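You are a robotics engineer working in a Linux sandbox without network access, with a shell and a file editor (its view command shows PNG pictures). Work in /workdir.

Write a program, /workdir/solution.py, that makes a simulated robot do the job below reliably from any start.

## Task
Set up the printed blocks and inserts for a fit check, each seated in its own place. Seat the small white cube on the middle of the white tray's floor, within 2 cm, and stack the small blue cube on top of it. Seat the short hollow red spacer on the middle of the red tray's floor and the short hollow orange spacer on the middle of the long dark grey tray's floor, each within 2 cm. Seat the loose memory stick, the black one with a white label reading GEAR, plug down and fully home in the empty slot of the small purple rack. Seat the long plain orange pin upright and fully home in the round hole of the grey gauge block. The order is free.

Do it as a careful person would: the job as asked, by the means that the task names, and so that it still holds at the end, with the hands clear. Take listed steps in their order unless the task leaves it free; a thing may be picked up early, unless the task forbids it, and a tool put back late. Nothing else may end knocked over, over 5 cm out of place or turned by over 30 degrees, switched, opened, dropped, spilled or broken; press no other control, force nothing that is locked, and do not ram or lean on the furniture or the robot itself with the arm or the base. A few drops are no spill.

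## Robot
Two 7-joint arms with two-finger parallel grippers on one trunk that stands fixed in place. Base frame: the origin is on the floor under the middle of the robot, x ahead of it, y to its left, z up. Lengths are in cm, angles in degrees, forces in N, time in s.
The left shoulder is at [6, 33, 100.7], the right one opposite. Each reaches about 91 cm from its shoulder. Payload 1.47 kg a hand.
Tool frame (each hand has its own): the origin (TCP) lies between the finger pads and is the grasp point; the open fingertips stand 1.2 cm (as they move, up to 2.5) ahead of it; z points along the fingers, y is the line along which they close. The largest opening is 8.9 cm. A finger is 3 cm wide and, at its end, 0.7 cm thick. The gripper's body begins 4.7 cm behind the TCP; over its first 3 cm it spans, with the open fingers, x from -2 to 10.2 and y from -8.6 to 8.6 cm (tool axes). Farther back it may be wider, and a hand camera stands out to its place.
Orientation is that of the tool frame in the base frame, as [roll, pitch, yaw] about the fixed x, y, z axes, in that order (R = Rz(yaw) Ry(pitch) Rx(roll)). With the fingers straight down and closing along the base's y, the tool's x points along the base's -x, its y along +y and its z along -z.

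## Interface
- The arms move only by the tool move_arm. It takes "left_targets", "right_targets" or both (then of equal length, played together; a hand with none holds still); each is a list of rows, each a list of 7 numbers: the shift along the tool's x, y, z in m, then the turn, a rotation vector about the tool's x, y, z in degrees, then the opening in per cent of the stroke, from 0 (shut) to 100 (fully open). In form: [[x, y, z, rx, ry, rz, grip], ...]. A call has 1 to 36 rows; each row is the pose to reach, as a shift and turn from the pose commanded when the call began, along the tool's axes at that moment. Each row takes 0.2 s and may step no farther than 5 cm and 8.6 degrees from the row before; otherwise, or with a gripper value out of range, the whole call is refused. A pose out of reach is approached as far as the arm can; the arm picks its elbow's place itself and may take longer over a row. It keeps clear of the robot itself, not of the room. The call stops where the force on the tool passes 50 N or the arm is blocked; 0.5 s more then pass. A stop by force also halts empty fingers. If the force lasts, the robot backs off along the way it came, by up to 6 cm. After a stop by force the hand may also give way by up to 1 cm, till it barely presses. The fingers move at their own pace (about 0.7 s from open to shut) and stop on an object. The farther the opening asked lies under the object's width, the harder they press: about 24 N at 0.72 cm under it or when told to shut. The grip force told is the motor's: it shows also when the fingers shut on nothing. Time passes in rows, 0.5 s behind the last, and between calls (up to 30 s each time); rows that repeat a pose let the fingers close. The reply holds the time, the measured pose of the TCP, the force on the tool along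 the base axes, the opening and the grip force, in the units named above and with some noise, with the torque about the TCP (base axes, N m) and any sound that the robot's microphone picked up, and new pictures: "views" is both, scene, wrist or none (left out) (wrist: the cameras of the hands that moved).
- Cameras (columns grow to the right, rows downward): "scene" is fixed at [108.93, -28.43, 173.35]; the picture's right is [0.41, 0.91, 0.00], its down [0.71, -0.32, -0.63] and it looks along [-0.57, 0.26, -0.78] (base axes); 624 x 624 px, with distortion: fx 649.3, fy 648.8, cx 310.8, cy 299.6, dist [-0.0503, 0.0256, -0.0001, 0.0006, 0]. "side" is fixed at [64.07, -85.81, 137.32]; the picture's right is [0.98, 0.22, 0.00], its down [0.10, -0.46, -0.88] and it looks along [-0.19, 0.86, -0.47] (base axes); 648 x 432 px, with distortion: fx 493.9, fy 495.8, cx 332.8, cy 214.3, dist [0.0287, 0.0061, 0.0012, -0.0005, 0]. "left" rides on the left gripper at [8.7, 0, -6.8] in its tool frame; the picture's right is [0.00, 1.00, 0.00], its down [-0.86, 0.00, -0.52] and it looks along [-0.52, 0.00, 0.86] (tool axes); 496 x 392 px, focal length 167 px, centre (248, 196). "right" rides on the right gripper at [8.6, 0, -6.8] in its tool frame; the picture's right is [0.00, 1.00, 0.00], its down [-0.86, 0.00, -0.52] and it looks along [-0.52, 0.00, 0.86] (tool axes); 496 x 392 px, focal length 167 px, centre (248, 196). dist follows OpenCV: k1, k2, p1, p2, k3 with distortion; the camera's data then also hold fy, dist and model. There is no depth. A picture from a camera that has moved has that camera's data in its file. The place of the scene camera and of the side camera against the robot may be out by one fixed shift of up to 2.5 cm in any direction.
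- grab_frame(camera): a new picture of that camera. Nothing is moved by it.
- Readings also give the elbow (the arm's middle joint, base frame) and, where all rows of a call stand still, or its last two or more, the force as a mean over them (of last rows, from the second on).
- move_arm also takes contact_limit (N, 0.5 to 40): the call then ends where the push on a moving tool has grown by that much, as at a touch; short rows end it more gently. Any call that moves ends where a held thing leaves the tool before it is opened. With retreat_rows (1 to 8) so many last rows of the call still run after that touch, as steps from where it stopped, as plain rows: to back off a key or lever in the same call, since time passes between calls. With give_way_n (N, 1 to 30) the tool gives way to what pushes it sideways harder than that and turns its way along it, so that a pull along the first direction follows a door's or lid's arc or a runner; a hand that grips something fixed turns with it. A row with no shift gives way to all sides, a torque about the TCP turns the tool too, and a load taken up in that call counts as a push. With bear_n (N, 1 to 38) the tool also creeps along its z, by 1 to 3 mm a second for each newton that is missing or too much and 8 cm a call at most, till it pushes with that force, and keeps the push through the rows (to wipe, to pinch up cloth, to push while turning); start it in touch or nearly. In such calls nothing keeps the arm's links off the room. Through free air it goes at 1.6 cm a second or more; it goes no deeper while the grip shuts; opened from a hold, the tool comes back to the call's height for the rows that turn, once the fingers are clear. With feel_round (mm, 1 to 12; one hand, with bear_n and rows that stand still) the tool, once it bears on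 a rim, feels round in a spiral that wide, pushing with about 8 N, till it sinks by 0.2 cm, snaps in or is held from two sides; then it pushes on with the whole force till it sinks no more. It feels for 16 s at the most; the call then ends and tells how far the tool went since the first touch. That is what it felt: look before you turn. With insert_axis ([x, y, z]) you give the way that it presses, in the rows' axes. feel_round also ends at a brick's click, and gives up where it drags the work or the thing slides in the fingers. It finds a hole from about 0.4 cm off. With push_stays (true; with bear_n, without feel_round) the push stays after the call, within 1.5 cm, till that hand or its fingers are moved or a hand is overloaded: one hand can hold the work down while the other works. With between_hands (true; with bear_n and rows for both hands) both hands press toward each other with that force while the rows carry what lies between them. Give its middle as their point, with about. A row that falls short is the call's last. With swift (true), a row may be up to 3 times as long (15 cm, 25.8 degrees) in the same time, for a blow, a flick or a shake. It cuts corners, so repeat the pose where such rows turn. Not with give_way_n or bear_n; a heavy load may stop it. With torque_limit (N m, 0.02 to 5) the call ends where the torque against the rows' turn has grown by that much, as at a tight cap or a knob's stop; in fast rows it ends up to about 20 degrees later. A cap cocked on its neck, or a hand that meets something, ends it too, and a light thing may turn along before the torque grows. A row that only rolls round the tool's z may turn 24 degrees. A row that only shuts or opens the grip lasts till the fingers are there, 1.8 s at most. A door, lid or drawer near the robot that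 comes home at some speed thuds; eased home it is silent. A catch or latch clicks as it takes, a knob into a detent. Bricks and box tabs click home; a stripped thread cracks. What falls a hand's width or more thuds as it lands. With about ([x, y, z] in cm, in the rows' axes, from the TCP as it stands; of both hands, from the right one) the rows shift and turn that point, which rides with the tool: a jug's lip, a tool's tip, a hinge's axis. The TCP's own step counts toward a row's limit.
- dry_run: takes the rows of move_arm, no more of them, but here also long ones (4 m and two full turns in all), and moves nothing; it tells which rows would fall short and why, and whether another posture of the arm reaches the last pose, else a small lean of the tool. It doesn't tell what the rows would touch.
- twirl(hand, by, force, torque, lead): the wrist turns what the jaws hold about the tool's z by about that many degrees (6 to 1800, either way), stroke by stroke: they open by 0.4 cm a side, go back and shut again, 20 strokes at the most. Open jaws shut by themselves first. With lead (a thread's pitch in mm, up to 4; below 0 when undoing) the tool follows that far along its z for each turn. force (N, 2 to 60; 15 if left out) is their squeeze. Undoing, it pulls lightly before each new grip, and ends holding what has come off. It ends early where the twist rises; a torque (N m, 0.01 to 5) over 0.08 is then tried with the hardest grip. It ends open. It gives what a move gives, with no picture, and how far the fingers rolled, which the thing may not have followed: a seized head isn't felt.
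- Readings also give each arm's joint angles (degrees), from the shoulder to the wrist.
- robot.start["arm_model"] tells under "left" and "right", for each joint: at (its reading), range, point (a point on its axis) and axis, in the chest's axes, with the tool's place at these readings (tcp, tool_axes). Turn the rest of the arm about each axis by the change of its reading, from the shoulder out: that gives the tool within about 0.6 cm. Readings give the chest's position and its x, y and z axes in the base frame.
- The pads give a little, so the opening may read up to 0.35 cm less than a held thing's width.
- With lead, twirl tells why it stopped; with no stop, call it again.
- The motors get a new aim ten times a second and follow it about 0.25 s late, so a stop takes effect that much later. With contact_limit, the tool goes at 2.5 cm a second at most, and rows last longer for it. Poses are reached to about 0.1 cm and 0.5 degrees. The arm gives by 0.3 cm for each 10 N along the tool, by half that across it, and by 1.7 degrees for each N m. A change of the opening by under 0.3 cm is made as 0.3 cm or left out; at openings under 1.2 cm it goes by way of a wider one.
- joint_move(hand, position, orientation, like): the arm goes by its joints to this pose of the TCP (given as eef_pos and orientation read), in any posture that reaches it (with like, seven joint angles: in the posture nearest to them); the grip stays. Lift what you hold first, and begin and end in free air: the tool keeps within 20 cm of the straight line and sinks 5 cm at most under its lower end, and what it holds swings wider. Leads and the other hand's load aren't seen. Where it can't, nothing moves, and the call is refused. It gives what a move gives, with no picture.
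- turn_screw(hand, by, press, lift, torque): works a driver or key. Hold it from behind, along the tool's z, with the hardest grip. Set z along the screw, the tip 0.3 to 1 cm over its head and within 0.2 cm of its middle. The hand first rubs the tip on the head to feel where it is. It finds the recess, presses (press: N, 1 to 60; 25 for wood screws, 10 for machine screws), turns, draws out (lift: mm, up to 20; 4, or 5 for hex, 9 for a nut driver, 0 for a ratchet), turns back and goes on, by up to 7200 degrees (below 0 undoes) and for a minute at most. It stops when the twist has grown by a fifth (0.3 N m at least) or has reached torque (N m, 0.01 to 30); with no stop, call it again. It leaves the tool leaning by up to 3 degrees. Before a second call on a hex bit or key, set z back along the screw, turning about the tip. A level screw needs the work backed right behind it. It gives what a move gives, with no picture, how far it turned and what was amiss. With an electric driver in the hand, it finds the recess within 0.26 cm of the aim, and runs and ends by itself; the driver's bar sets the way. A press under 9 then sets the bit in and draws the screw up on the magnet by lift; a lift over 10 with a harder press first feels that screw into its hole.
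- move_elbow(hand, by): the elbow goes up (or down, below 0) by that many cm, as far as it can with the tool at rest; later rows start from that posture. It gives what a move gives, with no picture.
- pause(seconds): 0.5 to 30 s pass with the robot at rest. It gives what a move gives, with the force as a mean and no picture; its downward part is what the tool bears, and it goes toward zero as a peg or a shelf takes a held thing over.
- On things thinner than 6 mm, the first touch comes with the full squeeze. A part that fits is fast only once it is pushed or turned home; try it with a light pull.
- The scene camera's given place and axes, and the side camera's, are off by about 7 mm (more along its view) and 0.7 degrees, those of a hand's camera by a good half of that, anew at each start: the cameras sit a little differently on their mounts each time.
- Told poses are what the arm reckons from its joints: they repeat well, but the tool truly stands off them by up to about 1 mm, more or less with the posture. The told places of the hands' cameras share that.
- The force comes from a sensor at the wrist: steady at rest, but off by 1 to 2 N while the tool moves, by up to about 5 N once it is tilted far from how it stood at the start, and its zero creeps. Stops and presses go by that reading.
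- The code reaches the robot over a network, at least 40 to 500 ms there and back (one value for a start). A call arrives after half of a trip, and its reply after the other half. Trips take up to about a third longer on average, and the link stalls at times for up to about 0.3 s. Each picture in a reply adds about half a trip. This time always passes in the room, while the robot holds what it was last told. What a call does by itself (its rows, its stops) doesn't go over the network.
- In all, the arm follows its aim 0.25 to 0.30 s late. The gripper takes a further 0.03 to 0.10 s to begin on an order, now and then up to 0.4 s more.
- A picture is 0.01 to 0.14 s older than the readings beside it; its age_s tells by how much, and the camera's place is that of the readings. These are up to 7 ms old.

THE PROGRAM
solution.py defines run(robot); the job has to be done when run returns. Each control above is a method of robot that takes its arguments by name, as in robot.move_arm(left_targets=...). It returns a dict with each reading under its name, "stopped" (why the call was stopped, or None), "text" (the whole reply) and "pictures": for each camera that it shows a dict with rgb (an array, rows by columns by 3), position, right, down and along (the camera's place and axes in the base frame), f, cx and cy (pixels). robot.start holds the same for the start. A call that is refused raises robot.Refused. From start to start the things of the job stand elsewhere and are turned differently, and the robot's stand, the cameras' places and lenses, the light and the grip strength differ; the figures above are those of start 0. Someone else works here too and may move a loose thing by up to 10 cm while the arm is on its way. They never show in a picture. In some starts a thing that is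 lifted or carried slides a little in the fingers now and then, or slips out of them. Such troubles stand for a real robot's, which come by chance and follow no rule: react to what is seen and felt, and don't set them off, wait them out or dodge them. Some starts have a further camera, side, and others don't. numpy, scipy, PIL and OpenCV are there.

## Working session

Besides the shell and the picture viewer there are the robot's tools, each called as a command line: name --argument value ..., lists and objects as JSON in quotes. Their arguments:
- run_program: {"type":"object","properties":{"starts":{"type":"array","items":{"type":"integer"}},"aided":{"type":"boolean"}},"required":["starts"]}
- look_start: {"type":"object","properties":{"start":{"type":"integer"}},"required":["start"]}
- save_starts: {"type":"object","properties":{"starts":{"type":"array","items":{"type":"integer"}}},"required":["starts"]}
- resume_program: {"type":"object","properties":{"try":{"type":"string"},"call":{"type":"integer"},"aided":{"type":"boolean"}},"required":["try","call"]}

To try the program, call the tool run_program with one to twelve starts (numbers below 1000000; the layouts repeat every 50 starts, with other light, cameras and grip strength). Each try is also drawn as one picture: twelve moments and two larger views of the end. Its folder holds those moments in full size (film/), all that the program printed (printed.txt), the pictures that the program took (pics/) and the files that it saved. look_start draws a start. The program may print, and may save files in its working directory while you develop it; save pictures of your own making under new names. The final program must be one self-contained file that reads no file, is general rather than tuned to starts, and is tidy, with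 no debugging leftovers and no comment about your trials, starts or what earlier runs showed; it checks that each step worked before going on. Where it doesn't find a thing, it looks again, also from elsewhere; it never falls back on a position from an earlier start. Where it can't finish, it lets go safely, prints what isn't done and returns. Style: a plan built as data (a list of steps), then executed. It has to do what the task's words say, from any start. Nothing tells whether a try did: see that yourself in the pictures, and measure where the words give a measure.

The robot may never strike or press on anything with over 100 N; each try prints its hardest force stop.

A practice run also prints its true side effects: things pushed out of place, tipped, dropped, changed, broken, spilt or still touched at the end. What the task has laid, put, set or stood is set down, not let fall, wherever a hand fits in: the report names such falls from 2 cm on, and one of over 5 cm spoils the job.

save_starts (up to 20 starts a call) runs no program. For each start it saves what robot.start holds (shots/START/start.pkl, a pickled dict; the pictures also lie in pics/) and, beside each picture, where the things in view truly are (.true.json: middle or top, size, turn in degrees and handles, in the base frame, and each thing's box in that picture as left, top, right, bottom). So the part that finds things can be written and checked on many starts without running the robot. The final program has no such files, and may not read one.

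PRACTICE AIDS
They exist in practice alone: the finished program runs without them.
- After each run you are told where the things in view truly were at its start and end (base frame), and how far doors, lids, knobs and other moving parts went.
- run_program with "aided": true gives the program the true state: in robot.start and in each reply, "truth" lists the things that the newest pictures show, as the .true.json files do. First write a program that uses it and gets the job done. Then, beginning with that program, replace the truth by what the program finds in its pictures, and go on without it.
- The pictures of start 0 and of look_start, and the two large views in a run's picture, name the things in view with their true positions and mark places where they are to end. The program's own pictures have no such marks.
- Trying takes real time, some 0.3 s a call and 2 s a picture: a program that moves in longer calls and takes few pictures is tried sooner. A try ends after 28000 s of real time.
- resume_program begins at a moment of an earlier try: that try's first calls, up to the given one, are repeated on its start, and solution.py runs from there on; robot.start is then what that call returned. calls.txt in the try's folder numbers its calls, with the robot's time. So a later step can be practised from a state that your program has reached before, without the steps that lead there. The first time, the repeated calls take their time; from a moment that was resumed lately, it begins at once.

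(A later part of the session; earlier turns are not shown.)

run_program --starts '[30,31,32,33,34,35,36,37,38,39]'

```text
start 30: the program ran to its end; ended at 390 s after 193 calls; force stops 0; side effects: none; picture: runs/028_start30/film.png
truly, at the start (base frame, cm): printed test cube middle [37.5, 11.3, 91.0], turned 107.0 degrees; finished parts tray top [68.0, 1.5, 90.3], turned -90.0 degrees; printed test cube middle [46.6, -1.5, 91.0], turned -157.0 degrees; printed spacer middle [48.9, -36.4, 91.0], turned 170.0 degrees; scrap tray top [44.7, -23.4, 90.3], turned -18.0 degrees; printed spacer middle [45.5, 5.2, 91.0], turned -114.0 degrees; small prints tray top [58.3, 38.0, 90.3], turned -23.0 degrees; memory stick middle [49.1, 12.0, 93.9], turned -90.0 degrees; left rack slot top [50.0, -8.3, 90.4], turned -90.0 degrees; printed test pin middle [36.6, 36.6, 93.0], turned 12.0 degrees; gauge bore top [50.0, 13.0, 90.5], turned -90.0 degrees; memory stick middle [50.0, -11.7, 93.0], turned -90.0 degrees; scrap tray middle [44.7, -23.4, 91.7], turned -18.0 degrees; stick rack middle [50.0, -10.0, 90.7], turned -90.0 degrees; bore gauge middle [50.0, 13.0, 91.7], turned -90.0 degrees; finished parts tray middle [68.0, 1.5, 91.5], turned -90.0 degrees
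truly, at the end (base frame, cm): printed test cube middle [68.0, 1.5, 91.4], turned 105.0 degrees; finished parts tray top [68.0, 1.5, 90.3], turned -90.0 degrees; printed test cube middle [68.0, 1.5, 93.4], turned -150.0 degrees; printed spacer middle [44.9, -23.5, 91.4], turned -177.0 degrees; scrap tray top [44.7, -23.4, 90.3], turned -18.0 degrees; printed spacer middle [58.2, 37.9, 91.4], turned -108.0 degrees; small prints tray top [58.3, 38.0, 90.3], turned -23.0 degrees; memory stick middle [50.0, -8.3, 93.0], turned 90.0 degrees; left rack slot top [50.0, -8.3, 90.4], turned -90.0 degrees; printed test pin middle [50.2, 12.8, 93.5], turned 13.0 degrees; gauge bore top [50.2, 12.8, 90.5], turned -90.0 degrees; scrap tray middle [44.7, -23.4, 91.7], turned -18.0 degrees
truly, parts that move: printer power switch turns from -12 (shut) to 12 (open) degrees: 12 at the start, 12 to 12 on the way, 12 at the end; printer unload button slides from 0 (shut) to 2 (open) mm: -0 at the start, -0 to -0 on the way, -0 at the end; printer home button slides from 0 (shut) to 2 (open) mm: -0 at the start, -0 to -0 on the way, -0 at the end; printer load button slides from 0 (shut) to 2 (open) mm: -0 at the start, -0 to -0 on the way, -0 at the end; printer print button slides from 0 (shut) to 2 (open) mm: -0 at the start, -0 to -0 on the way, -0 at the end; printer stop button slides from 0 (shut) to 2 (open) mm: -0 at the start, -0 to -0 on the way, -0 at the end; printer purge button slides from 0 (shut) to 2 (open) mm: -0 at the start, -0 to -0 on the way, -0 at the end; printer bed out button slides from 0 (shut) to 2 (open) mm: -0 at the start, -0 to -0 on the way, -0 at the end
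Everything is seated.

start 31: the program ran to its end; ended at 367 s after 179 calls; force stops 0; side effects: none; picture: runs/028_start31/film.png
truly, at the start (base frame, cm): printed test cube middle [42.5, -3.4, 91.0], turned 117.0 degrees; finished parts tray top [73.7, 0.2, 90.3], turned -86.0 degrees; printed test cube middle [48.2, -9.1, 91.0], turned 151.0 degrees; printed spacer middle [51.4, -39.5, 91.0], turned 172.0 degrees; scrap tray top [76.9, -26.8, 90.3], turned 86.0 degrees; printed spacer middle [41.3, 2.4, 91.0], turned -180.0 degrees; small prints tray top [58.8, 37.4, 90.3], turned -129.0 degrees; memory stick middle [54.1, 7.0, 93.9], turned -90.0 degrees; left rack slot top [55.0, -13.3, 90.4], turned -90.0 degrees; printed test pin middle [61.6, 4.9, 93.0], turned 154.0 degrees; gauge bore top [55.0, 8.0, 90.5], turned -90.0 degrees; bore gauge middle [55.0, 8.0, 91.7], turned -90.0 degrees; memory stick middle [55.0, -16.7, 93.0], turned -90.0 degrees; stick rack middle [55.0, -15.0, 90.7], turned -90.0 degrees; small prints tray middle [58.8, 37.4, 91.2], turned -129.0 degrees
truly, at the end (base frame, cm): printed test cube middle [73.7, 0.1, 91.4], turned 153.0 degrees; finished parts tray top [73.7, 0.2, 90.3], turned -86.0 degrees; printed test cube middle [73.8, 0.0, 93.4], turned 153.0 degrees; printed spacer middle [77.0, -26.8, 91.4], turned 176.0 degrees; scrap tray top [76.9, -26.8, 90.3], turned 86.0 degrees; printed spacer middle [58.8, 37.3, 91.4], turned -178.0 degrees; small prints tray top [58.8, 37.4, 90.3], turned -129.0 degrees; memory stick middle [55.0, -13.3, 93.0], turned 91.0 degrees; left rack slot top [55.0, -13.3, 90.4], turned -90.0 degrees; printed test pin middle [54.8, 7.9, 93.5], turned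 160.0 degrees; gauge bore top [54.8, 7.9, 90.5], turned -90.0 degrees
truly, parts that move: printer print button slides from 0 (shut) to 2 (open) mm: -0 at the start, -0 to -0 on the way, -0 at the end; printer purge button slides from 0 (shut) to 2 (open) mm: -0 at the start, -0 to -0 on the way, -0 at the end; printer stop button slides from 0 (shut) to 2 (open) mm: -0 at the start, -0 to -0 on the way, -0 at the end; dryer start button slides from 0 (shut) to 2 (open) mm: -0 at the start, -0 to -0 on the way, -0 at the end; printer power switch turns from -12 (shut) to 12 (open) degrees: 12 at the start, 12 to 12 on the way, 12 at the end
Everything is seated.

start 32: the program ran to its end; ended at 456 s after 204 calls; force stops 0; side effects: none; picture: runs/028_start32/film.png
truly, at the start (base frame, cm): printed test cube middle [37.8, 4.8, 91.0], turned -80.0 degrees; finished parts tray top [66.2, -5.7, 90.3], turned -179.0 degrees; printed test cube middle [50.6, -21.2, 91.0], turned -74.0 degrees; printed spacer middle [50.1, -36.7, 91.0], turned -36.0 degrees; scrap tray top [69.8, -24.8, 90.3], turned -177.0 degrees; printed spacer middle [44.4, -8.5, 91.0], turned -59.0 degrees; small prints tray top [55.6, 33.4, 90.3], turned 92.0 degrees; memory stick middle [49.1, 7.0, 93.9], turned -90.0 degrees; left rack slot top [50.0, -13.3, 90.4], turned -90.0 degrees; printed test pin middle [49.8, -5.6, 93.0], turned 12.0 degrees; gauge bore top [50.0, 8.0, 90.5], turned -90.0 degrees; memory stick middle [50.0, -16.7, 93.0], turned -90.0 degrees; stick rack middle [50.0, -15.0, 90.7], turned -90.0 degrees; bore gauge middle [50.0, 8.0, 91.7], turned -90.0 degrees; small prints tray middle [55.6, 33.4, 91.2], turned 92.0 degrees
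truly, at the end (base frame, cm): printed test cube middle [66.2, -5.7, 91.4], turned -88.0 degrees; finished parts tray top [66.2, -5.7, 90.3], turned -179.0 degrees; printed test cube middle [66.1, -5.8, 93.4], turned -149.0 degrees; printed spacer middle [69.8, -24.9, 91.4], turned -27.0 degrees; scrap tray top [69.8, -24.8, 90.3], turned -177.0 degrees; printed spacer middle [55.5, 33.3, 91.4], turned -64.0 degrees; small prints tray top [55.6, 33.4, 90.3], turned 92.0 degrees; memory stick middle [50.0, -13.3, 93.0], turned -90.0 degrees; left rack slot top [50.0, -13.3, 90.4], turned -90.0 degrees; printed test pin middle [50.1, 8.0, 93.5], turned 14.0 degrees; gauge bore top [50.1, 8.0, 90.5], turned -90.0 degrees
truly, parts that move: printer print button slides from 0 (shut) to 2 (open) mm: -0 at the start, -0 to -0 on the way, -0 at the end; printer heat button slides from 0 (shut) to 2 (open) mm: -0 at the start, -0 to -0 on the way, -0 at the end; printer power switch turns from -12 (shut) to 12 (open) degrees: 12 at the start, 12 to 12 on the way, 12 at the end; printer home button slides from 0 (shut) to 2 (open) mm: -0 at the start, -0 to -0 on the way, -0 at the end; printer unload button slides from 0 (shut) to 2 (open) mm: -0 at the start, -0 to -0 on the way, -0 at the end; printer bed out button slides from 0 (shut) to 2 (open) mm: -0 at the start, -0 to -0 on the way, -0 at the end
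white cube: the fingers did not close on the white cube
Everything is seated.

start 33: the program ran to its end; ended at 407 s after 178 calls; force stops 0; side effects: none; picture: runs/028_start33/film.png
truly, at the start (base frame, cm): printed test cube middle [37.2, 15.5, 91.0], turned 158.0 degrees; finished parts tray top [65.6, -4.0, 90.3], turned -74.0 degrees; printed test cube middle [44.3, -0.9, 91.0], turned -3.0 degrees; printed spacer middle [51.5, -43.0, 91.0], turned 2.0 degrees; scrap tray top [67.2, -27.9, 90.3], turned 174.0 degrees; printed spacer middle [39.8, -5.8, 91.0], turned -136.0 degrees; small prints tray top [49.9, 34.9, 90.3], turned -28.0 degrees; memory stick middle [49.1, 7.0, 93.9], turned -90.0 degrees; left rack slot top [50.0, -13.3, 90.4], turned -90.0 degrees; printed test pin middle [42.6, 9.8, 93.0], turned -60.0 degrees; gauge bore top [50.0, 8.0, 90.5], turned -90.0 degrees; memory stick middle [50.0, -16.7, 93.0], turned -90.0 degrees; stick rack middle [50.0, -15.0, 90.7], turned -90.0 degrees; bore gauge middle [50.0, 8.0, 91.7], turned -90.0 degrees; small prints tray middle [49.9, 34.9, 91.2], turned -28.0 degrees; scrap tray middle [67.2, -27.9, 91.7], turned 174.0 degrees
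truly, at the end (base frame, cm): printed test cube middle [65.6, -4.0, 91.4], turned 166.0 degrees; finished parts tray top [65.6, -4.0, 90.3], turned -74.0 degrees; printed test cube middle [65.6, -3.9, 93.4], turned 1.0 degrees; printed spacer middle [67.2, -27.9, 91.4], turned 10.0 degrees; scrap tray top [67.2, -27.9, 90.3], turned 174.0 degrees; printed spacer middle [49.9, 35.0, 91.4], turned -137.0 degrees; small prints tray top [49.9, 34.9, 90.3], turned -28.0 degrees; memory stick middle [50.0, -13.2, 93.0], turned 90.0 degrees; left rack slot top [50.0, -13.3, 90.4], turned -90.0 degrees; printed test pin middle [50.0, 8.0, 93.5], turned -60.0 degrees; gauge bore top [50.0, 8.0, 90.5], turned -90.0 degrees; small prints tray middle [49.9, 34.9, 91.2], turned -28.0 degrees
truly, parts that move: printer print button slides from 0 (shut) to 2 (open) mm: -0 at the start, -0 to -0 on the way, -0 at the end; printer heat button slides from 0 (shut) to 2 (open) mm: -0 at the start, -0 to -0 on the way, -0 at the end; printer power switch turns from -12 (shut) to 12 (open) degrees: 12 at the start, 12 to 12 on the way, 12 at the end; printer load button slides from 0 (shut) to 2 (open) mm: -0 at the start, -0 to -0 on the way, -0 at the end; printer stop button slides from 0 (shut) to 2 (open) mm: -0 at the start, -0 to -0 on the way, -0 at the end; printer purge button slides from 0 (shut) to 2 (open) mm: -0 at the start, -0 to -0 on the way, -0 at the end
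Everything is seated.

start 34: the program ran to its end; ended at 388 s after 187 calls; force stops 0; side effects: none; picture: runs/028_start34/film.png
truly, at the start (base frame, cm): printed test cube middle [40.5, 15.2, 91.0], turned -130.0 degrees; finished parts tray top [63.0, -4.5, 90.3], turned -88.0 degrees; printed test cube middle [60.3, 11.9, 91.0], turned -56.0 degrees; printed spacer middle [53.5, -42.9, 91.0], turned -42.0 degrees; scrap tray top [55.6, -29.4, 90.3], turned -75.0 degrees; printed spacer middle [42.3, -21.1, 91.0], turned 88.0 degrees; small prints tray top [48.0, 34.1, 90.3], turned -14.0 degrees; memory stick middle [49.1, 7.0, 93.9], turned -90.0 degrees; left rack slot top [50.0, -13.3, 90.4], turned -90.0 degrees; printed test pin middle [40.6, -6.5, 93.0], turned -148.0 degrees; gauge bore top [50.0, 8.0, 90.5], turned -90.0 degrees; memory stick middle [50.0, -16.7, 93.0], turned -90.0 degrees; bore gauge middle [50.0, 8.0, 91.7], turned -90.0 degrees; stick rack middle [50.0, -15.0, 90.7], turned -90.0 degrees; small prints tray middle [48.0, 34.1, 91.2], turned -14.0 degrees; scrap tray middle [55.6, -29.4, 91.7], turned -75.0 degrees
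truly, at the end (base frame, cm): printed test cube middle [63.0, -4.6, 91.4], turned -133.0 degrees; finished parts tray top [63.0, -4.5, 90.3], turned -88.0 degrees; printed test cube middle [62.9, -4.5, 93.4], turned -58.0 degrees; printed spacer middle [55.6, -29.4, 91.4], turned -43.0 degrees; scrap tray top [55.6, -29.4, 90.3], turned -75.0 degrees; printed spacer middle [48.0, 34.2, 91.4], turned 100.0 degrees; small prints tray top [48.0, 34.1, 90.3], turned -14.0 degrees; memory stick middle [50.0, -13.3, 93.0], turned 90.0 degrees; left rack slot top [50.0, -13.2, 90.4], turned -90.0 degrees; printed test pin middle [50.0, 7.9, 93.5], turned -145.0 degrees; gauge bore top [50.0, 8.0, 90.5], turned -90.0 degrees; small prints tray middle [48.0, 34.1, 91.2], turned -14.0 degrees
truly, parts that move: printer print button slides from 0 (shut) to 2 (open) mm: -0 at the start, -0 to -0 on the way, -0 at the end; printer stop button slides from 0 (shut) to 2 (open) mm: -0 at the start, -0 to -0 on the way, -0 at the end; printer purge button slides from 0 (shut) to 2 (open) mm: -0 at the start, -0 to -0 on the way, -0 at the end; printer load button slides from 0 (shut) to 2 (open) mm: -0 at the start, -0 to -0 on the way, -0 at the end; printer power switch turns from -12 (shut) to 12 (open) degrees: 12 at the start, 12 to 12 on the way, 12 at the end; printer unload button slides from 0 (shut) to 2 (open) mm: -0 at the start, -0 to -0 on the way, -0 at the end; printer home button slides from 0 (shut) to 2 (open) mm: -0 at the start, -0 to -0 on the way, -0 at the end
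Everything is seated.

start 35: the program ran to its end; ended at 450 s after 211 calls; force stops 0; side effects: none; picture: runs/028_start35/film.png
truly, at the start (base frame, cm): printed test cube middle [47.5, 15.8, 91.0], turned 133.0 degrees; finished parts tray top [73.0, 1.5, 90.3], turned -90.0 degrees; printed test cube middle [62.2, -4.4, 91.0], turned -36.0 degrees; printed spacer middle [64.9, -38.0, 91.0], turned 33.0 degrees; scrap tray top [68.5, -22.3, 90.3], turned -88.0 degrees; printed spacer middle [42.4, -5.5, 91.0], turned 6.0 degrees; small prints tray top [61.7, 43.9, 90.3], turned -31.0 degrees; memory stick middle [54.1, 12.0, 93.9], turned -90.0 degrees; left rack slot top [55.0, -8.3, 90.4], turned -90.0 degrees; printed test pin middle [44.0, 1.1, 93.0], turned 94.0 degrees; gauge bore top [55.0, 13.0, 90.5], turned -90.0 degrees; bore gauge middle [55.0, 13.0, 91.7], turned -90.0 degrees; memory stick middle [55.0, -11.7, 93.0], turned -90.0 degrees; stick rack middle [55.0, -10.0, 90.7], turned -90.0 degrees
truly, at the end (base frame, cm): printed test cube middle [73.0, 1.4, 91.4], turned 120.0 degrees; finished parts tray top [73.0, 1.5, 90.3], turned -90.0 degrees; printed test cube middle [73.0, 1.4, 93.4], turned -31.0 degrees; printed spacer middle [68.5, -22.4, 91.4], turned 28.0 degrees; scrap tray top [68.5, -22.3, 90.3], turned -88.0 degrees; printed spacer middle [61.3, 43.3, 91.4], turned 22.0 degrees; small prints tray top [61.7, 43.9, 90.3], turned -31.0 degrees; memory stick middle [55.1, -8.3, 93.0], turned 90.0 degrees; left rack slot top [55.1, -8.2, 90.4], turned -90.0 degrees; printed test pin middle [55.1, 12.9, 93.5], turned 92.0 degrees; gauge bore top [55.1, 12.9, 90.5], turned -90.0 degrees
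truly, parts that move: printer print button slides from 0 (shut) to 2 (open) mm: -0 at the start, -0 to -0 on the way, -0 at the end; printer stop button slides from 0 (shut) to 2 (open) mm: -0 at the start, -0 to -0 on the way, -0 at the end; printer purge button slides from 0 (shut) to 2 (open) mm: -0 at the start, -0 to -0 on the way, -0 at the end; printer bed out button slides from 0 (shut) to 2 (open) mm: -0 at the start, -0 to -0 on the way, -0 at the end; dryer start button slides from 0 (shut) to 2 (open) mm: -0 at the start, -0 to -0 on the way, -0 at the end; printer power switch turns from -12 (shut) to 12 (open) degrees: 12 at the start, 12 to 12 on the way, 12 at the end; printer unload button slides from 0 (shut) to 2 (open) mm: -0 at the start, -0 to -0 on the way, -0 at the end; printer home button slides from 0 (shut) to 2 (open) mm: -0 at the start, -0 to -0 on the way, -0 at the end
blue cube: the fingers did not close on the blue cube
Everything is seated.

start 36: the program ran to its end; ended at 505 s after 214 calls; force stops 0; side effects: none; picture: runs/028_start36/film.png
truly, at the start (base frame, cm): printed test cube middle [37.6, -0.2, 91.0], turned -160.0 degrees; finished parts tray top [69.3, 3.4, 90.3], turned -80.0 degrees; printed test cube middle [45.6, -8.5, 91.0], turned 80.0 degrees; printed spacer middle [61.8, -43.7, 91.0], turned 140.0 degrees; scrap tray top [50.1, -29.6, 90.3], turned 31.0 degrees; printed spacer middle [50.9, -6.1, 91.0], turned -145.0 degrees; small prints tray top [58.1, 35.8, 90.3], turned 8.0 degrees; memory stick middle [49.1, 7.0, 93.9], turned -90.0 degrees; left rack slot top [50.0, -13.3, 90.4], turned -90.0 degrees; printed test pin middle [41.9, 9.4, 93.0], turned -169.0 degrees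; gauge bore top [50.0, 8.0, 90.5], turned -90.0 degrees; bore gauge middle [50.0, 8.0, 91.7], turned -90.0 degrees; memory stick middle [50.0, -16.7, 93.0], turned -90.0 degrees; stick rack middle [50.0, -15.0, 90.7], turned -90.0 degrees; scrap tray middle [50.1, -29.6, 91.7], turned 31.0 degrees; small prints tray middle [58.1, 35.8, 91.2], turned 8.0 degrees
truly, at the end (base frame, cm): printed test cube middle [69.4, 3.3, 91.4], turned -155.0 degrees; finished parts tray top [69.3, 3.4, 90.3], turned -80.0 degrees; printed test cube middle [69.3, 3.3, 93.4], turned 85.0 degrees; printed spacer middle [50.2, -29.6, 91.4], turned -171.0 degrees; scrap tray top [50.1, -29.6, 90.3], turned 31.0 degrees; printed spacer middle [58.1, 35.7, 91.4], turned -149.0 degrees; small prints tray top [58.1, 35.8, 90.3], turned 8.0 degrees; memory stick middle [50.0, -13.2, 93.0], turned 89.0 degrees; left rack slot top [50.0, -13.3, 90.4], turned -90.0 degrees; printed test pin middle [50.0, 8.0, 93.5], turned -177.0 degrees; gauge bore top [50.0, 8.0, 90.5], turned -90.0 degrees; scrap tray middle [50.1, -29.6, 91.7], turned 31.0 degrees
truly, parts that move: printer print button slides from 0 (shut) to 2 (open) mm: -0 at the start, -0 to -0 on the way, -0 at the end; printer heat button slides from 0 (shut) to 2 (open) mm: -0 at the start, -0 to -0 on the way, -0 at the end; printer stop button slides from 0 (shut) to 2 (open) mm: -0 at the start, -0 to -0 on the way, -0 at the end; printer purge button slides from 0 (shut) to 2 (open) mm: -0 at the start, -0 to -0 on the way, -0 at the end; printer load button slides from 0 (shut) to 2 (open) mm: -0 at the start, -0 to -0 on the way, -0 at the end; printer bed out button slides from 0 (shut) to 2 (open) mm: -0 at the start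, -0 to -0 on the way, -0 at the end; dryer start button slides from 0 (shut) to 2 (open) mm: -0 at the start, -0 to -0 on the way, -0 at the end; dryer lid turns from 0 (shut) to 105 (open) degrees: -0 at the start, -0 to -0 on the way, -0 at the end
red spacer: the fingers did not close on the red spacer
Everything is seated.

start 37: the program ran to its end; ended at 1072 s after 391 calls; force stops 0; side effects: none; picture: runs/028_start37/film.png
truly, at the start (base frame, cm): printed test cube middle [38.8, -2.9, 91.0], turned 159.0 degrees; finished parts tray top [63.0, -8.5, 90.3], turned -90.0 degrees; printed test cube middle [51.8, -20.6, 91.0], turned -35.0 degrees; printed spacer middle [46.0, -50.4, 91.0], turned 73.0 degrees; scrap tray top [64.4, -31.0, 90.3], turned -28.0 degrees; printed spacer middle [35.3, -31.1, 91.0], turned 18.0 degrees; small prints tray top [46.8, 28.7, 90.3], turned -31.0 degrees; memory stick middle [44.1, 2.0, 93.9], turned -90.0 degrees; left rack slot top [45.0, -18.3, 90.4], turned -90.0 degrees; printed test pin middle [33.9, -2.7, 93.0], turned 111.0 degrees; gauge bore top [45.0, 3.0, 90.5], turned -90.0 degrees; memory stick middle [45.0, -21.7, 93.0], turned -90.0 degrees; bore gauge middle [45.0, 3.0, 91.7], turned -90.0 degrees; stick rack middle [45.0, -20.0, 90.7], turned -90.0 degrees; small prints tray middle [46.8, 28.7, 91.2], turned -31.0 degrees
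truly, at the end (base frame, cm): printed test cube middle [63.0, -8.5, 91.4], turned -120.0 degrees; finished parts tray top [63.0, -8.5, 90.3], turned -90.0 degrees; printed test cube middle [63.1, -8.6, 93.4], turned -46.0 degrees; printed spacer middle [64.4, -30.9, 91.4], turned 73.0 degrees; scrap tray top [64.4, -31.0, 90.3], turned -28.0 degrees; printed spacer middle [46.9, 28.8, 91.4], turned 42.0 degrees; small prints tray top [46.8, 28.7, 90.3], turned -31.0 degrees; memory stick middle [45.9, -15.3, 91.2], turned -4.0 degrees; left rack slot top [45.0, -18.3, 90.4], turned -90.0 degrees; printed test pin middle [45.0, 3.0, 93.5], turned 110.0 degrees; gauge bore top [45.0, 2.9, 90.5], turned -90.0 degrees; small prints tray middle [46.8, 28.7, 91.2], turned -31.0 degrees; memory stick middle [45.0, -21.7, 93.0], turned -90.0 degrees
truly, parts that move: printer print button slides from 0 (shut) to 2 (open) mm: -0 at the start, -0 to -0 on the way, -0 at the end; printer heat button slides from 0 (shut) to 2 (open) mm: -0 at the start, -0 to -0 on the way, -0 at the end; printer home button slides from 0 (shut) to 2 (open) mm: -0 at the start, -0 to -0 on the way, -0 at the end; printer unload button slides from 0 (shut) to 2 (open) mm: -0 at the start, -0 to -0 on the way, -0 at the end; printer power switch turns from -12 (shut) to 12 (open) degrees: 12 at the start, 12 to 12 on the way, 12 at the end; printer stop button slides from 0 (shut) to 2 (open) mm: -0 at the start, -0 to -0 on the way, -0 at the end; printer bed out button slides from 0 (shut) to 2 (open) mm: -0 at the start, -0 to -0 on the way, -0 at the end; printer purge button slides from 0 (shut) to 2 (open) mm: -0 at the start, -0 to -0 on the way, -0 at the end
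orange spacer: stopped in row 12 (left hand): the held thing left the tool; the commanded pose is now the measured one
stick: stopped in row 7 (right hand): the held thing left the tool; the commanded pose is now the measured one
stick: no grip on the stick suits
stick: no grip on the stick suits
stick: no grip on the stick suits
Not done: stick.

start 38: the program ran to its end; ended at 404 s after 180 calls; force stops 0; side effects: none; picture: runs/028_start38/film.png
truly, at the start (base frame, cm): printed test cube middle [53.3, -3.4, 91.0], turned -104.0 degrees; finished parts tray top [73.0, -8.5, 90.3], turned -90.0 degrees; printed test cube middle [60.4, -18.3, 91.0], turned 48.0 degrees; printed spacer middle [59.7, -46.0, 91.0], turned -172.0 degrees; scrap tray top [66.7, -33.2, 90.3], turned 174.0 degrees; printed spacer middle [49.5, -22.5, 91.0], turned -68.0 degrees; small prints tray top [57.6, 36.6, 90.3], turned 179.0 degrees; memory stick middle [54.1, 2.0, 93.9], turned -90.0 degrees; left rack slot top [55.0, -18.3, 90.4], turned -90.0 degrees; printed test pin middle [43.7, 4.7, 93.0], turned -115.0 degrees; gauge bore top [55.0, 3.0, 90.5], turned -90.0 degrees; memory stick middle [55.0, -21.7, 93.0], turned -90.0 degrees; bore gauge middle [55.0, 3.0, 91.7], turned -90.0 degrees; stick rack middle [55.0, -20.0, 90.7], turned -90.0 degrees; small prints tray middle [57.6, 36.6, 91.2], turned 179.0 degrees; scrap tray middle [66.7, -33.2, 91.7], turned 174.0 degrees
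truly, at the end (base frame, cm): printed test cube middle [73.2, -8.6, 91.4], turned -165.0 degrees; finished parts tray top [73.0, -8.5, 90.3], turned -90.0 degrees; printed test cube middle [73.3, -8.7, 93.4], turned 46.0 degrees; printed spacer middle [66.7, -33.4, 91.4], turned -164.0 degrees; scrap tray top [66.7, -33.2, 90.3], turned 174.0 degrees; printed spacer middle [57.5, 36.4, 91.4], turned -58.0 degrees; small prints tray top [57.6, 36.6, 90.3], turned 179.0 degrees; memory stick middle [55.1, -18.4, 93.0], turned 90.0 degrees; left rack slot top [55.0, -18.3, 90.4], turned -90.0 degrees; printed test pin middle [54.9, 2.8, 93.5], turned -111.0 degrees; gauge bore top [54.9, 2.8, 90.5], turned -91.0 degrees
truly, parts that move: printer home button slides from 0 (shut) to 2 (open) mm: -0 at the start, -0 to -0 on the way, -0 at the end; printer purge button slides from 0 (shut) to 2 (open) mm: -0 at the start, -0 to -0 on the way, -0 at the end; printer stop button slides from 0 (shut) to 2 (open) mm: -0 at the start, -0 to -0 on the way, -0 at the end; printer power switch turns from -12 (shut) to 12 (open) degrees: 12 at the start, 12 to 12 on the way, 12 at the end
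Everything is seated.

start 39: the program ran to its end; ended at 427 s after 174 calls; force stops 0; side effects: none; picture: runs/028_start39/film.png
truly, at the start (base frame, cm): printed test cube middle [39.8, 9.4, 91.0], turned 106.0 degrees; finished parts tray top [66.4, -13.9, 90.3], turned 180.0 degrees; printed test cube middle [56.0, -28.0, 91.0], turned 75.0 degrees; printed spacer middle [51.1, -37.7, 91.0], turned -12.0 degrees; scrap tray top [68.3, -32.1, 90.3], turned -93.0 degrees; printed spacer middle [42.1, -24.9, 91.0], turned 73.0 degrees; small prints tray top [53.7, 37.9, 90.3], turned -44.0 degrees; memory stick middle [49.1, 2.0, 93.9], turned -90.0 degrees; left rack slot top [50.0, -18.3, 90.4], turned -90.0 degrees; printed test pin middle [50.0, 10.0, 93.0], turned 43.0 degrees; gauge bore top [50.0, 3.0, 90.5], turned -90.0 degrees; memory stick middle [50.0, -21.7, 93.0], turned -90.0 degrees; stick rack middle [50.0, -20.0, 90.7], turned -90.0 degrees; bore gauge middle [50.0, 3.0, 91.7], turned -90.0 degrees; finished parts tray middle [66.4, -13.9, 91.5], turned 180.0 degrees; printer purge button middle [76.9, 16.5, 105.2], slid to -0.0 (shut 0.0, open 0.2)
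truly, at the end (base frame, cm): printed test cube middle [66.4, -13.9, 91.4], turned 105.0 degrees; finished parts tray top [66.4, -13.9, 90.3], turned 180.0 degrees; printed test cube middle [66.4, -13.8, 93.4], turned 75.0 degrees; printed spacer middle [68.4, -32.1, 91.4], turned -12.0 degrees; scrap tray top [68.3, -32.1, 90.3], turned -93.0 degrees; printed spacer middle [53.6, 38.0, 91.4], turned 103.0 degrees; small prints tray top [53.7, 37.9, 90.3], turned -44.0 degrees; memory stick middle [49.9, -18.3, 93.0], turned -90.0 degrees; left rack slot top [50.0, -18.3, 90.4], turned -90.0 degrees; printed test pin middle [49.9, 2.9, 93.5], turned 43.0 degrees; gauge bore top [49.9, 2.9, 90.5], turned -90.0 degrees; small prints tray middle [53.7, 37.9, 91.2], turned -44.0 degrees
truly, parts that move: printer purge button slides from 0 (shut) to 2 (open) mm: -0 at the start, -0 to -0 on the way, -0 at the end; printer print button slides from 0 (shut) to 2 (open) mm: -0 at the start, -0 to -0 on the way, -0 at the end; printer load button slides from 0 (shut) to 2 (open) mm: -0 at the start, -0 to -0 on the way, -0 at the end; printer stop button slides from 0 (shut) to 2 (open) mm: -0 at the start, -0 to -0 on the way, -0 at the end; printer power switch turns from -12 (shut) to 12 (open) degrees: 12 at the start, 12 to 12 on the way, 12 at the end
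Everything is seated.
```

View /workdir/runs/028_start37/film.png

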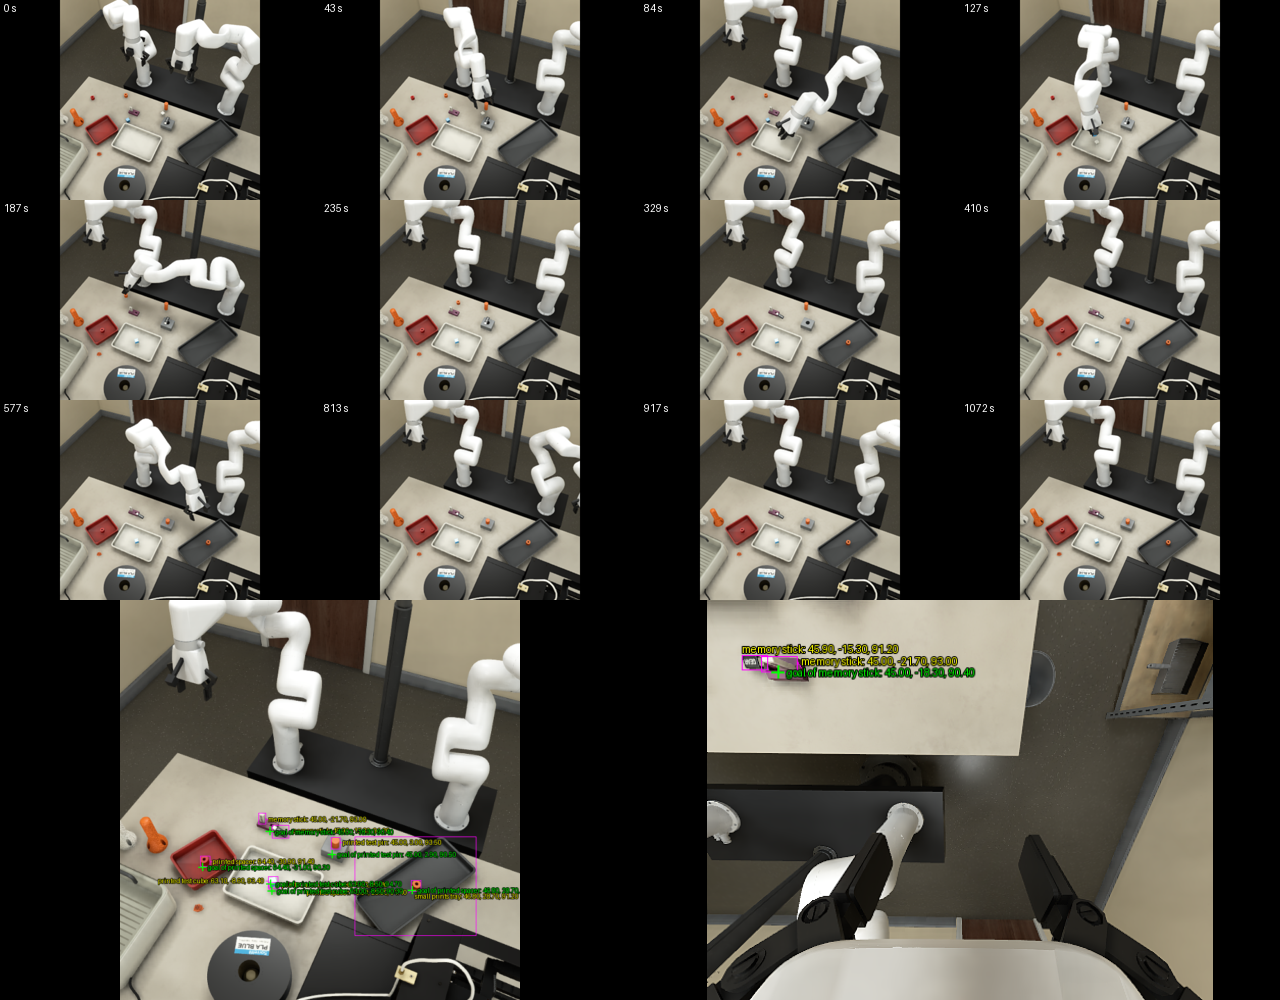

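```bash
cd /workdir && cp solution.py solution_028.py && cp -r parts parts_v5 && ls runs/028_start37 && ls runs/028_start37/pics | tail -40 && cat runs/028_start37/calls.txt | awk '{print substr($0,1,110)}' | sed -n 125,215p
```

```text
calls.txt
film
film.png
pics
printed.txt
solution.py
374_left.json
374_left.png
378_left.json
378_left.png
381_left.json
381_left.png
384_left.json
384_left.png
390_right.json
390_right.png
393_right.json
393_right.png
397_left.json
397_left.png
401_left.json
401_left.png
405_right.json
405_right.png
408_right.json
408_right.png
411_right.json
411_right.png
415_left.json
415_left.png
418_left.json
418_left.png
422_left.json
422_left.png
426_left.json
426_left.png
429_left.json
429_left.png
432_left.json
432_left.png
436_right.json
436_right.png
439_right.json
439_right.png
442_right.json
442_right.png
125 274.6 s move_arm
126 275.6 s move_arm
127 279.5 s move_arm
128 279.7 s dry_run
129 280.0 s dry_run
130 285.1 s move_arm
131 286.1 s move_arm
132 286.6 s dry_run
133 287.6 s move_arm
134 294.8 s move_arm
135 295.7 s move_arm
136 297.1 s move_arm
137 298.2 s move_arm
138 298.4 s dry_run
139 302.8 s move_arm
140 303.7 s move_arm
141 304.2 s dry_run
142 306.2 s move_arm
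143 307.4 s move_arm
144 308.5 s move_arm
145 310.6 s move_arm
146 312.2 s move_arm
147 312.5 s dry_run
148 316.0 s move_arm
149 316.9 s move_arm
150 317.5 s dry_run
151 319.7 s move_arm
152 320.6 s move_arm
153 321.0 s dry_run
154 323.1 s move_arm
155 324.0 s move_arm
156 328.9 s move_arm
157 329.6 s dry_run
158 330.0 s dry_run
159 334.8 s move_arm
160 335.7 s move_arm
161 336.4 s dry_run
162 337.9 s move_arm
163 343.7 s move_arm
164 345.0 s move_arm
165 346.1 s move_arm
166 346.4 s dry_run
167 349.0 s move_arm
168 349.9 s move_arm
169 350.5 s dry_run
170 352.2 s move_arm
171 360.2 s move_arm
172 364.4 s move_arm
173 366.9 s move_arm
174 368.0 s move_arm
175 370.2 s move_arm
176 371.5 s move_arm
177 372.4 s move_arm
178 373.0 s dry_run
179 374.9 s move_arm
180 375.9 s move_arm
181 376.6 s dry_run
182 378.8 s move_arm
183 379.7 s move_arm
184 384.5 s move_arm
185 384.7 s dry_run
186 387.8 s move_arm
187 388.8 s move_arm
188 392.5 s move_arm
189 392.7 s dry_run
190 396.8 s move_arm
191 397.8 s move_arm
192 398.6 s dry_run
193 401.2 s move_arm
194 402.1 s move_arm
195 402.7 s dry_run
196 404.0 s move_arm
197 404.9 s move_arm
198 410.2 s move_arm
199 418.1 s move_arm
200 419.1 s move_arm
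201 423.5 s move_arm
202 424.5 s move_arm
203 428.9 s move_arm
204 429.9 s move_arm
205 437.9 s move_arm
206 438.8 s move_arm
207 443.3 s move_arm
208 444.2 s move_arm
209 448.7 s move_arm
210 449.6 s move_arm
211 454.1 s move_arm
212 454.3 s dry_run
213 456.5 s move_arm
214 457.4 s move_arm
215 457.8 s dry_run
```

```bash
cd /workdir && ls runs/028_start37/pics/*.png | sed -n 28,60p | xargs -n1 basename | tr '\n' ' '; cat parts/c_scene.py
```

```text
154_left.png 160_right.png 170_right.png 180_right.png 183_right.png 186_right.png 192_right.png 201_right.png 211_right.png 214_right.png 217_right.png 222_left.png 226_right.png 229_right.png 232_right.png 236_left.png 238_left.png 240_left.png 243_right.png 245_right.png 247_right.png 251_right.png 254_right.png 258_right.png 261_right.png 265_right.png 268_right.png 272_right.png 275_right.png 279_right.png 282_right.png 286_right.png 289_right.png def grid(step, low=(22, -66), high=(92, 66)):
    """Points all over the part of the bench that the arms may reach, at height 0."""
    x, y = np.meshgrid(np.arange(low[0], high[0], step), np.arange(low[1], high[1], step))
    return np.column_stack([x.ravel(), y.ravel(), np.zeros(x.size)])


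RESTING = np.array([1.0, 1.0, 0, 15, 0])    # the doubts of a resting thing's pose
HELD = np.array([0.2, 0.1, 0.2, 0, 0])      # and of a held one's
# The likeness that a thing needs where it is expected, anywhere in several views, and nearby in a single view.
PLAUSIBLE, CONVINCING, PLAIN = 0.2, 0.45, 0.62
NEARBY = 12.0


class Scene:
    """What is known of the bench and the things on it."""

    def __init__(self, arms, views):
        self.arms, self.tracks, self.past = arms, {}, []
        self.last = {}              # where each thing that is not tracked now was last, or should be
        self.clutter, self.top = np.zeros(MAP_SHAPE, np.float32), np.ones(MAP_SHAPE, np.uint8)
        self.bare = grid(1.5, (35, -45), (70, 45))
        self.bench = min(np.arange(70.0, 105), key=lambda height: self.disagreement(views, height))

    def disagreement(self, views, height):
        """How differently the views show a level plane."""
        points = self.bare + [0, 0, height]
        points = points[np.all([view.shows(points) for view in views], axis=0)]
        shades = np.array([np.log(view.rgb[view.index(view.project(points))] + 30) for view in views])
        return (shades - np.median(shades, axis=1, keepdims=True)).std(0).mean() if len(points) > 100 else np.inf

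    @property
    def poses(self):
        return {name: track.pose for name, track in self.tracks.items()}

    @property
    def missing(self):
        return [name for name in KINDS if name not in (*self.tracks, *ON_EDGE.values())]

    def poses_but(self, names):
        return {name: pose for name, pose in self.poses.items() if name not in names}

    def heights(self, without=()):
        return height_map(self.clutter + np.float32(self.bench), self.poses_but(without))

    def terrain(self, without=()):
        return Terrain(self.heights(without))

    def balance(self, views):
        points = self.bare[self.heights()[cells(self.bare)] < self.bench + 0.1] + [0, 0, self.bench]
        for view in views:
            view.balance(points)

    def settle(self, spreads=(0.6, 0.6)):
        for spread in spreads:
            self.bench += adjust([*self.tracks.values(), *self.past], self.arms, spread)

    def best(self, name, poses, views, others):
        """Of these guesses, the one that the views bear out best, as its likeness and a new track.

        One that is largely hidden counts for less, as it takes little to mistake something else for it.
        """
        def scored(guess):
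            pose, sightings = fitted(name, guess, views, others, RESTING)
            share = max((sighting.share for sighting in sightings), default=0)
            return likeness(name, pose, sightings, others) * min(1, share / 0.8), Track(name, pose, sightings)

        if not poses:
            return 0, None
        _, track = leader = max(map(scored, poses), key=first)
        nudged = [track.pose.moved(0.7 * level(track.pose.heading + turn)) for turn in range(0, 360, 90)]
        return max([leader, *map(scored, nudged)], key=first)

    def spots(self, name):
        """Where a thing could rest: on the bench, and if it is loose also on a flat thing."""
        points = grid(0.4 if max(KINDS[name].size) < 10 else 1.0) + [0, 0, self.bench]
        if KINDS[name].bare is None:
            return points
        others, under = self.poses_but([name]), cells(points)
        bases = {other: pose for other, pose in others.items() if KINDS[other].period and not pose.lying}
        points[:, 2] = height_map(np.full(MAP_SHAPE, self.bench, np.float32), bases)[under]
        bulky = cv2.morphologyEx(self.clutter, cv2.MORPH_OPEN, disc(2.6)) > 15
        heights = height_map(np.where(bulky, 1000, np.float32(self.bench)), others)
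        highest, lowest = cv2.dilate(heights, disc(0.4))[under], cv2.erode(heights, disc(0.4))[under]
        flat = (highest < points[:, 2] + 0.1) & (lowest > points[:, 2] - 0.1)
        return points[flat & (cv2.dilate(self.top, disc(1))[under] > 0)]

    def search(self, name, views, others, where=None):
        """The best pose of a thing in the views, on all its possible spots or on those that a test lets through."""
        spots, (base, home) = self.spots(name), HOMES.get(name, (None, None))
        homes = [replace(self.poses[base], at=self.poses[base].place(home))] if base in self.tracks else []
        if where:
            spots, homes = spots[where(spots)], [pose for pose in homes if where(pose.at)]
        return self.best(name, candidates(name, views, spots) + homes, views, others)

    def calibrate(self, views):
        """Finds roughly how the cameras sit, from things that each view shows plainly by itself."""
        for name in ("blue cube", "rack", "gauge"):
            kind = KINDS[name]
            tracks = [track for score, track in (self.search(name, [view], {}) for view in views) if score > CONVINCING]
            groups = [[other for other in tracks if alike(kind, track.pose, other.pose, 3.5, 15)] for track in tracks]
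            if len(group := max(groups, key=len, default=[])) > 1:
                pose = group[0].pose
                headings = [pose.heading + wrap(track.pose.heading - pose.heading, kind.period) for track in group]
                sightings = [track.sightings[0].view.sight(name, replace(track.pose, heading=heading), {}, 1.5)
                             for track, heading in zip(group, headings)]
                self.tracks[name] = Track(name, pose, [sighting for sighting in sightings if sighting])
        self.settle((20, 5, 2, 1, 0.6))
        self.tracks = {}

    def discover(self, names, views):
        """Looks for things all over the views, and fits everything together anew. A doubtful find is kept as a lead."""
        for name in names:
            score, track = self.search(name, views, self.poses)
            if score > CONVINCING:
                self.tracks[name] = track
            elif track:
                self.last[name] = track.pose
        for reach in (3, 2, 1.5):
            for name, track in self.tracks.items():
                track.sightings = sightings_of(name, track.pose, views, self.poses, reach)
            self.settle((reach / 3,) * 2)
        self.balance(views)
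        self.map_clutter(views)

    def forget(self, name):
        if track := self.tracks.pop(name, None):
            self.past.append(track)
            self.last[name] = track.pose

    def keep_only(self, names):
        for name in [name for name in self.tracks if name not in names]:
            self.forget(name)

    def check(self, name, view, load):
        """Checks a thing against a new view, and forgets it unless it is where it was expected or plainly nearby."""
        others, old = {**self.poses, **load}, self.tracks.get(name)
        expected = old.pose if old else self.last[name]
        in_sight = view.sight(name, expected, others, 1.5) and view.colour_matches(name, expected, others)
        if old and not (in_sight and view.at[2] > expected.at[2] + 5):
            return
        track = Track(name, *fitted(name, expected, [view], others, RESTING))
        score = likeness(name, track.pose, track.sightings, others) * alike(KINDS[name], track.pose, expected, 0.5, 20)
        rival_score, rival = self.search(name, [view], others,
                                         lambda spots: np.linalg.norm(spots - expected.at, axis=-1) < NEARBY)
        if rival_score > max(score + 0.08, PLAIN):
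            score, track = rival_score, rival
        if score < PLAUSIBLE:
            self.forget(name)
        elif (old and alike(KINDS[name], track.pose, old.pose, 1, 20)
              and np.abs(track.sightings[0].misfit(old.pose)).mean() < 2):
            old.sightings += track.sightings
        else:
            self.forget(name)
            self.tracks[name] = track
        self.settle()

    def find(self, name, newest, earlier, load):
        """Whether a lost thing is found where a new view and an earlier one both overlook the bench."""
        earlier = sorted(earlier, key=lambda view: np.linalg.norm(view.at - newest.at))[:3]

        def overlooked(spots):
            return newest.overlooks(spots) & np.any([view.overlooks(spots) for view in earlier], axis=0)

        score, track = self.search(name, [newest, *earlier], {**self.poses, **load}, overlooked)
        if score > CONVINCING and len(track.sightings) > 1:
            self.tracks[name] = track
            self.settle()
        return name in self.tracks

    def hold_seen(self, name, hold, view):
        """The hold as the hand's camera shows it; a slide counts only across the line of sight, where it shows well."""
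        known = view.hand.carried(hold)
        slides = (0, 0), (0, -0.6), (-0.6, 0), (0.6, 0), (0, -1.2)
        fits = [fitted(name, known.moved(view.hand.axes @ [x, 0, z]), [view], {}, HELD) for x, z in slides]
        scores = [sightings[0].agreement(pose).mean() - 0.1 * np.linalg.norm(pose.at - known.at) if sightings else 0
                  for pose, sightings in fits]
        pose, sightings = fits[np.argmax(scores)]
        if max(scores) < 0.3 or np.abs(sightings[0].misfit(known) - sightings[0].misfit(pose)).mean() < 1.2:
            return hold
        slide, sight = (view.hand.local(pose.at) - hold.at) * [1, 0, 1], hold.at - CAMERA
        return hold.moved(slide - sight * (slide @ sight) / (sight @ sight))

    def free_spots(self, name):
        """Roomy spots on the bare bench between the arms, best first."""
        free = np.uint8((self.heights(without=[name]) < self.bench + 0.1) & (self.top > 0))
        room = CELL * cv2.distanceTransform(free, cv2.DIST_L2, 5)[cells(self.bare)]
        costs = np.hypot(self.bare[:, 0] - 46, self.bare[:, 1]) / 10 + 25 / room.clip(0.1, 8)
        spots = []
        for index in np.argsort(costs):
            point = self.bare[index]
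            if room[index] > 4 and len(spots) < 4 and all(np.linalg.norm(point - spot) > 5 for spot in spots):
                spots.append(point)
        return [spot + [0, 0, self.bench] for spot in spots]

    def map_clutter(self, views):
        """Finds the bare bench, and how high at most anything unknown stands on it."""
        masks = []
        for view in views:
            known = np.zeros_like(view.open_to_sight)
            for name, pose in self.poses.items():
                view.paint(known, pose.place(KINDS[name].corners), 1)
            masks.append((view.bench_map() | cv2.dilate(known, np.ones((7, 7)))) & view.open_to_sight)
        x, y = np.indices(MAP_SHAPE)[:, 2::5, 2::5] * CELL + MAP_ORIGIN[:, None, None]
        points = np.dstack([x, y, np.zeros_like(x)])

        def seen_through(height):
            layer = points + [0, 0, self.bench + height]
            return np.any([mask[view.index(view.project(layer))] for view, mask in zip(views, masks)], axis=0)

        empty = seen_through(0)
        expanses = cv2.morphologyEx(np.uint8(empty), cv2.MORPH_OPEN, np.ones((5, 5)))
        _, labels, stats, _ = cv2.connectedComponentsWithStats(expanses)
        bare = np.uint8(labels == 1 + stats[1:, cv2.CC_STAT_AREA].argmax())
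        top = cv2.dilate(cv2.morphologyEx(bare, cv2.MORPH_CLOSE, np.ones((7, 7))), np.ones((3, 3)))
        solid = ~empty & (np.cumsum(bare, axis=0) > 0)
        heights = np.zeros(bare.shape, np.float32)
        for height in (1, 2, 4, 6, 8, 11, 14, 18, 24, 30):
            heights[solid] = height
            solid &= ~seen_through(height)
        count, blobs = cv2.connectedComponents(np.uint8(heights > 0))
        heights = np.float32(ndimage.maximum(heights, blobs, range(count)))[blobs]
        self.clutter, self.top = (np.repeat(np.repeat(coarse, 5, 0), 5, 1) for coarse in (heights, top))
        self.bare = points[cv2.erode(bare, np.ones((3, 3))) > 0]
```

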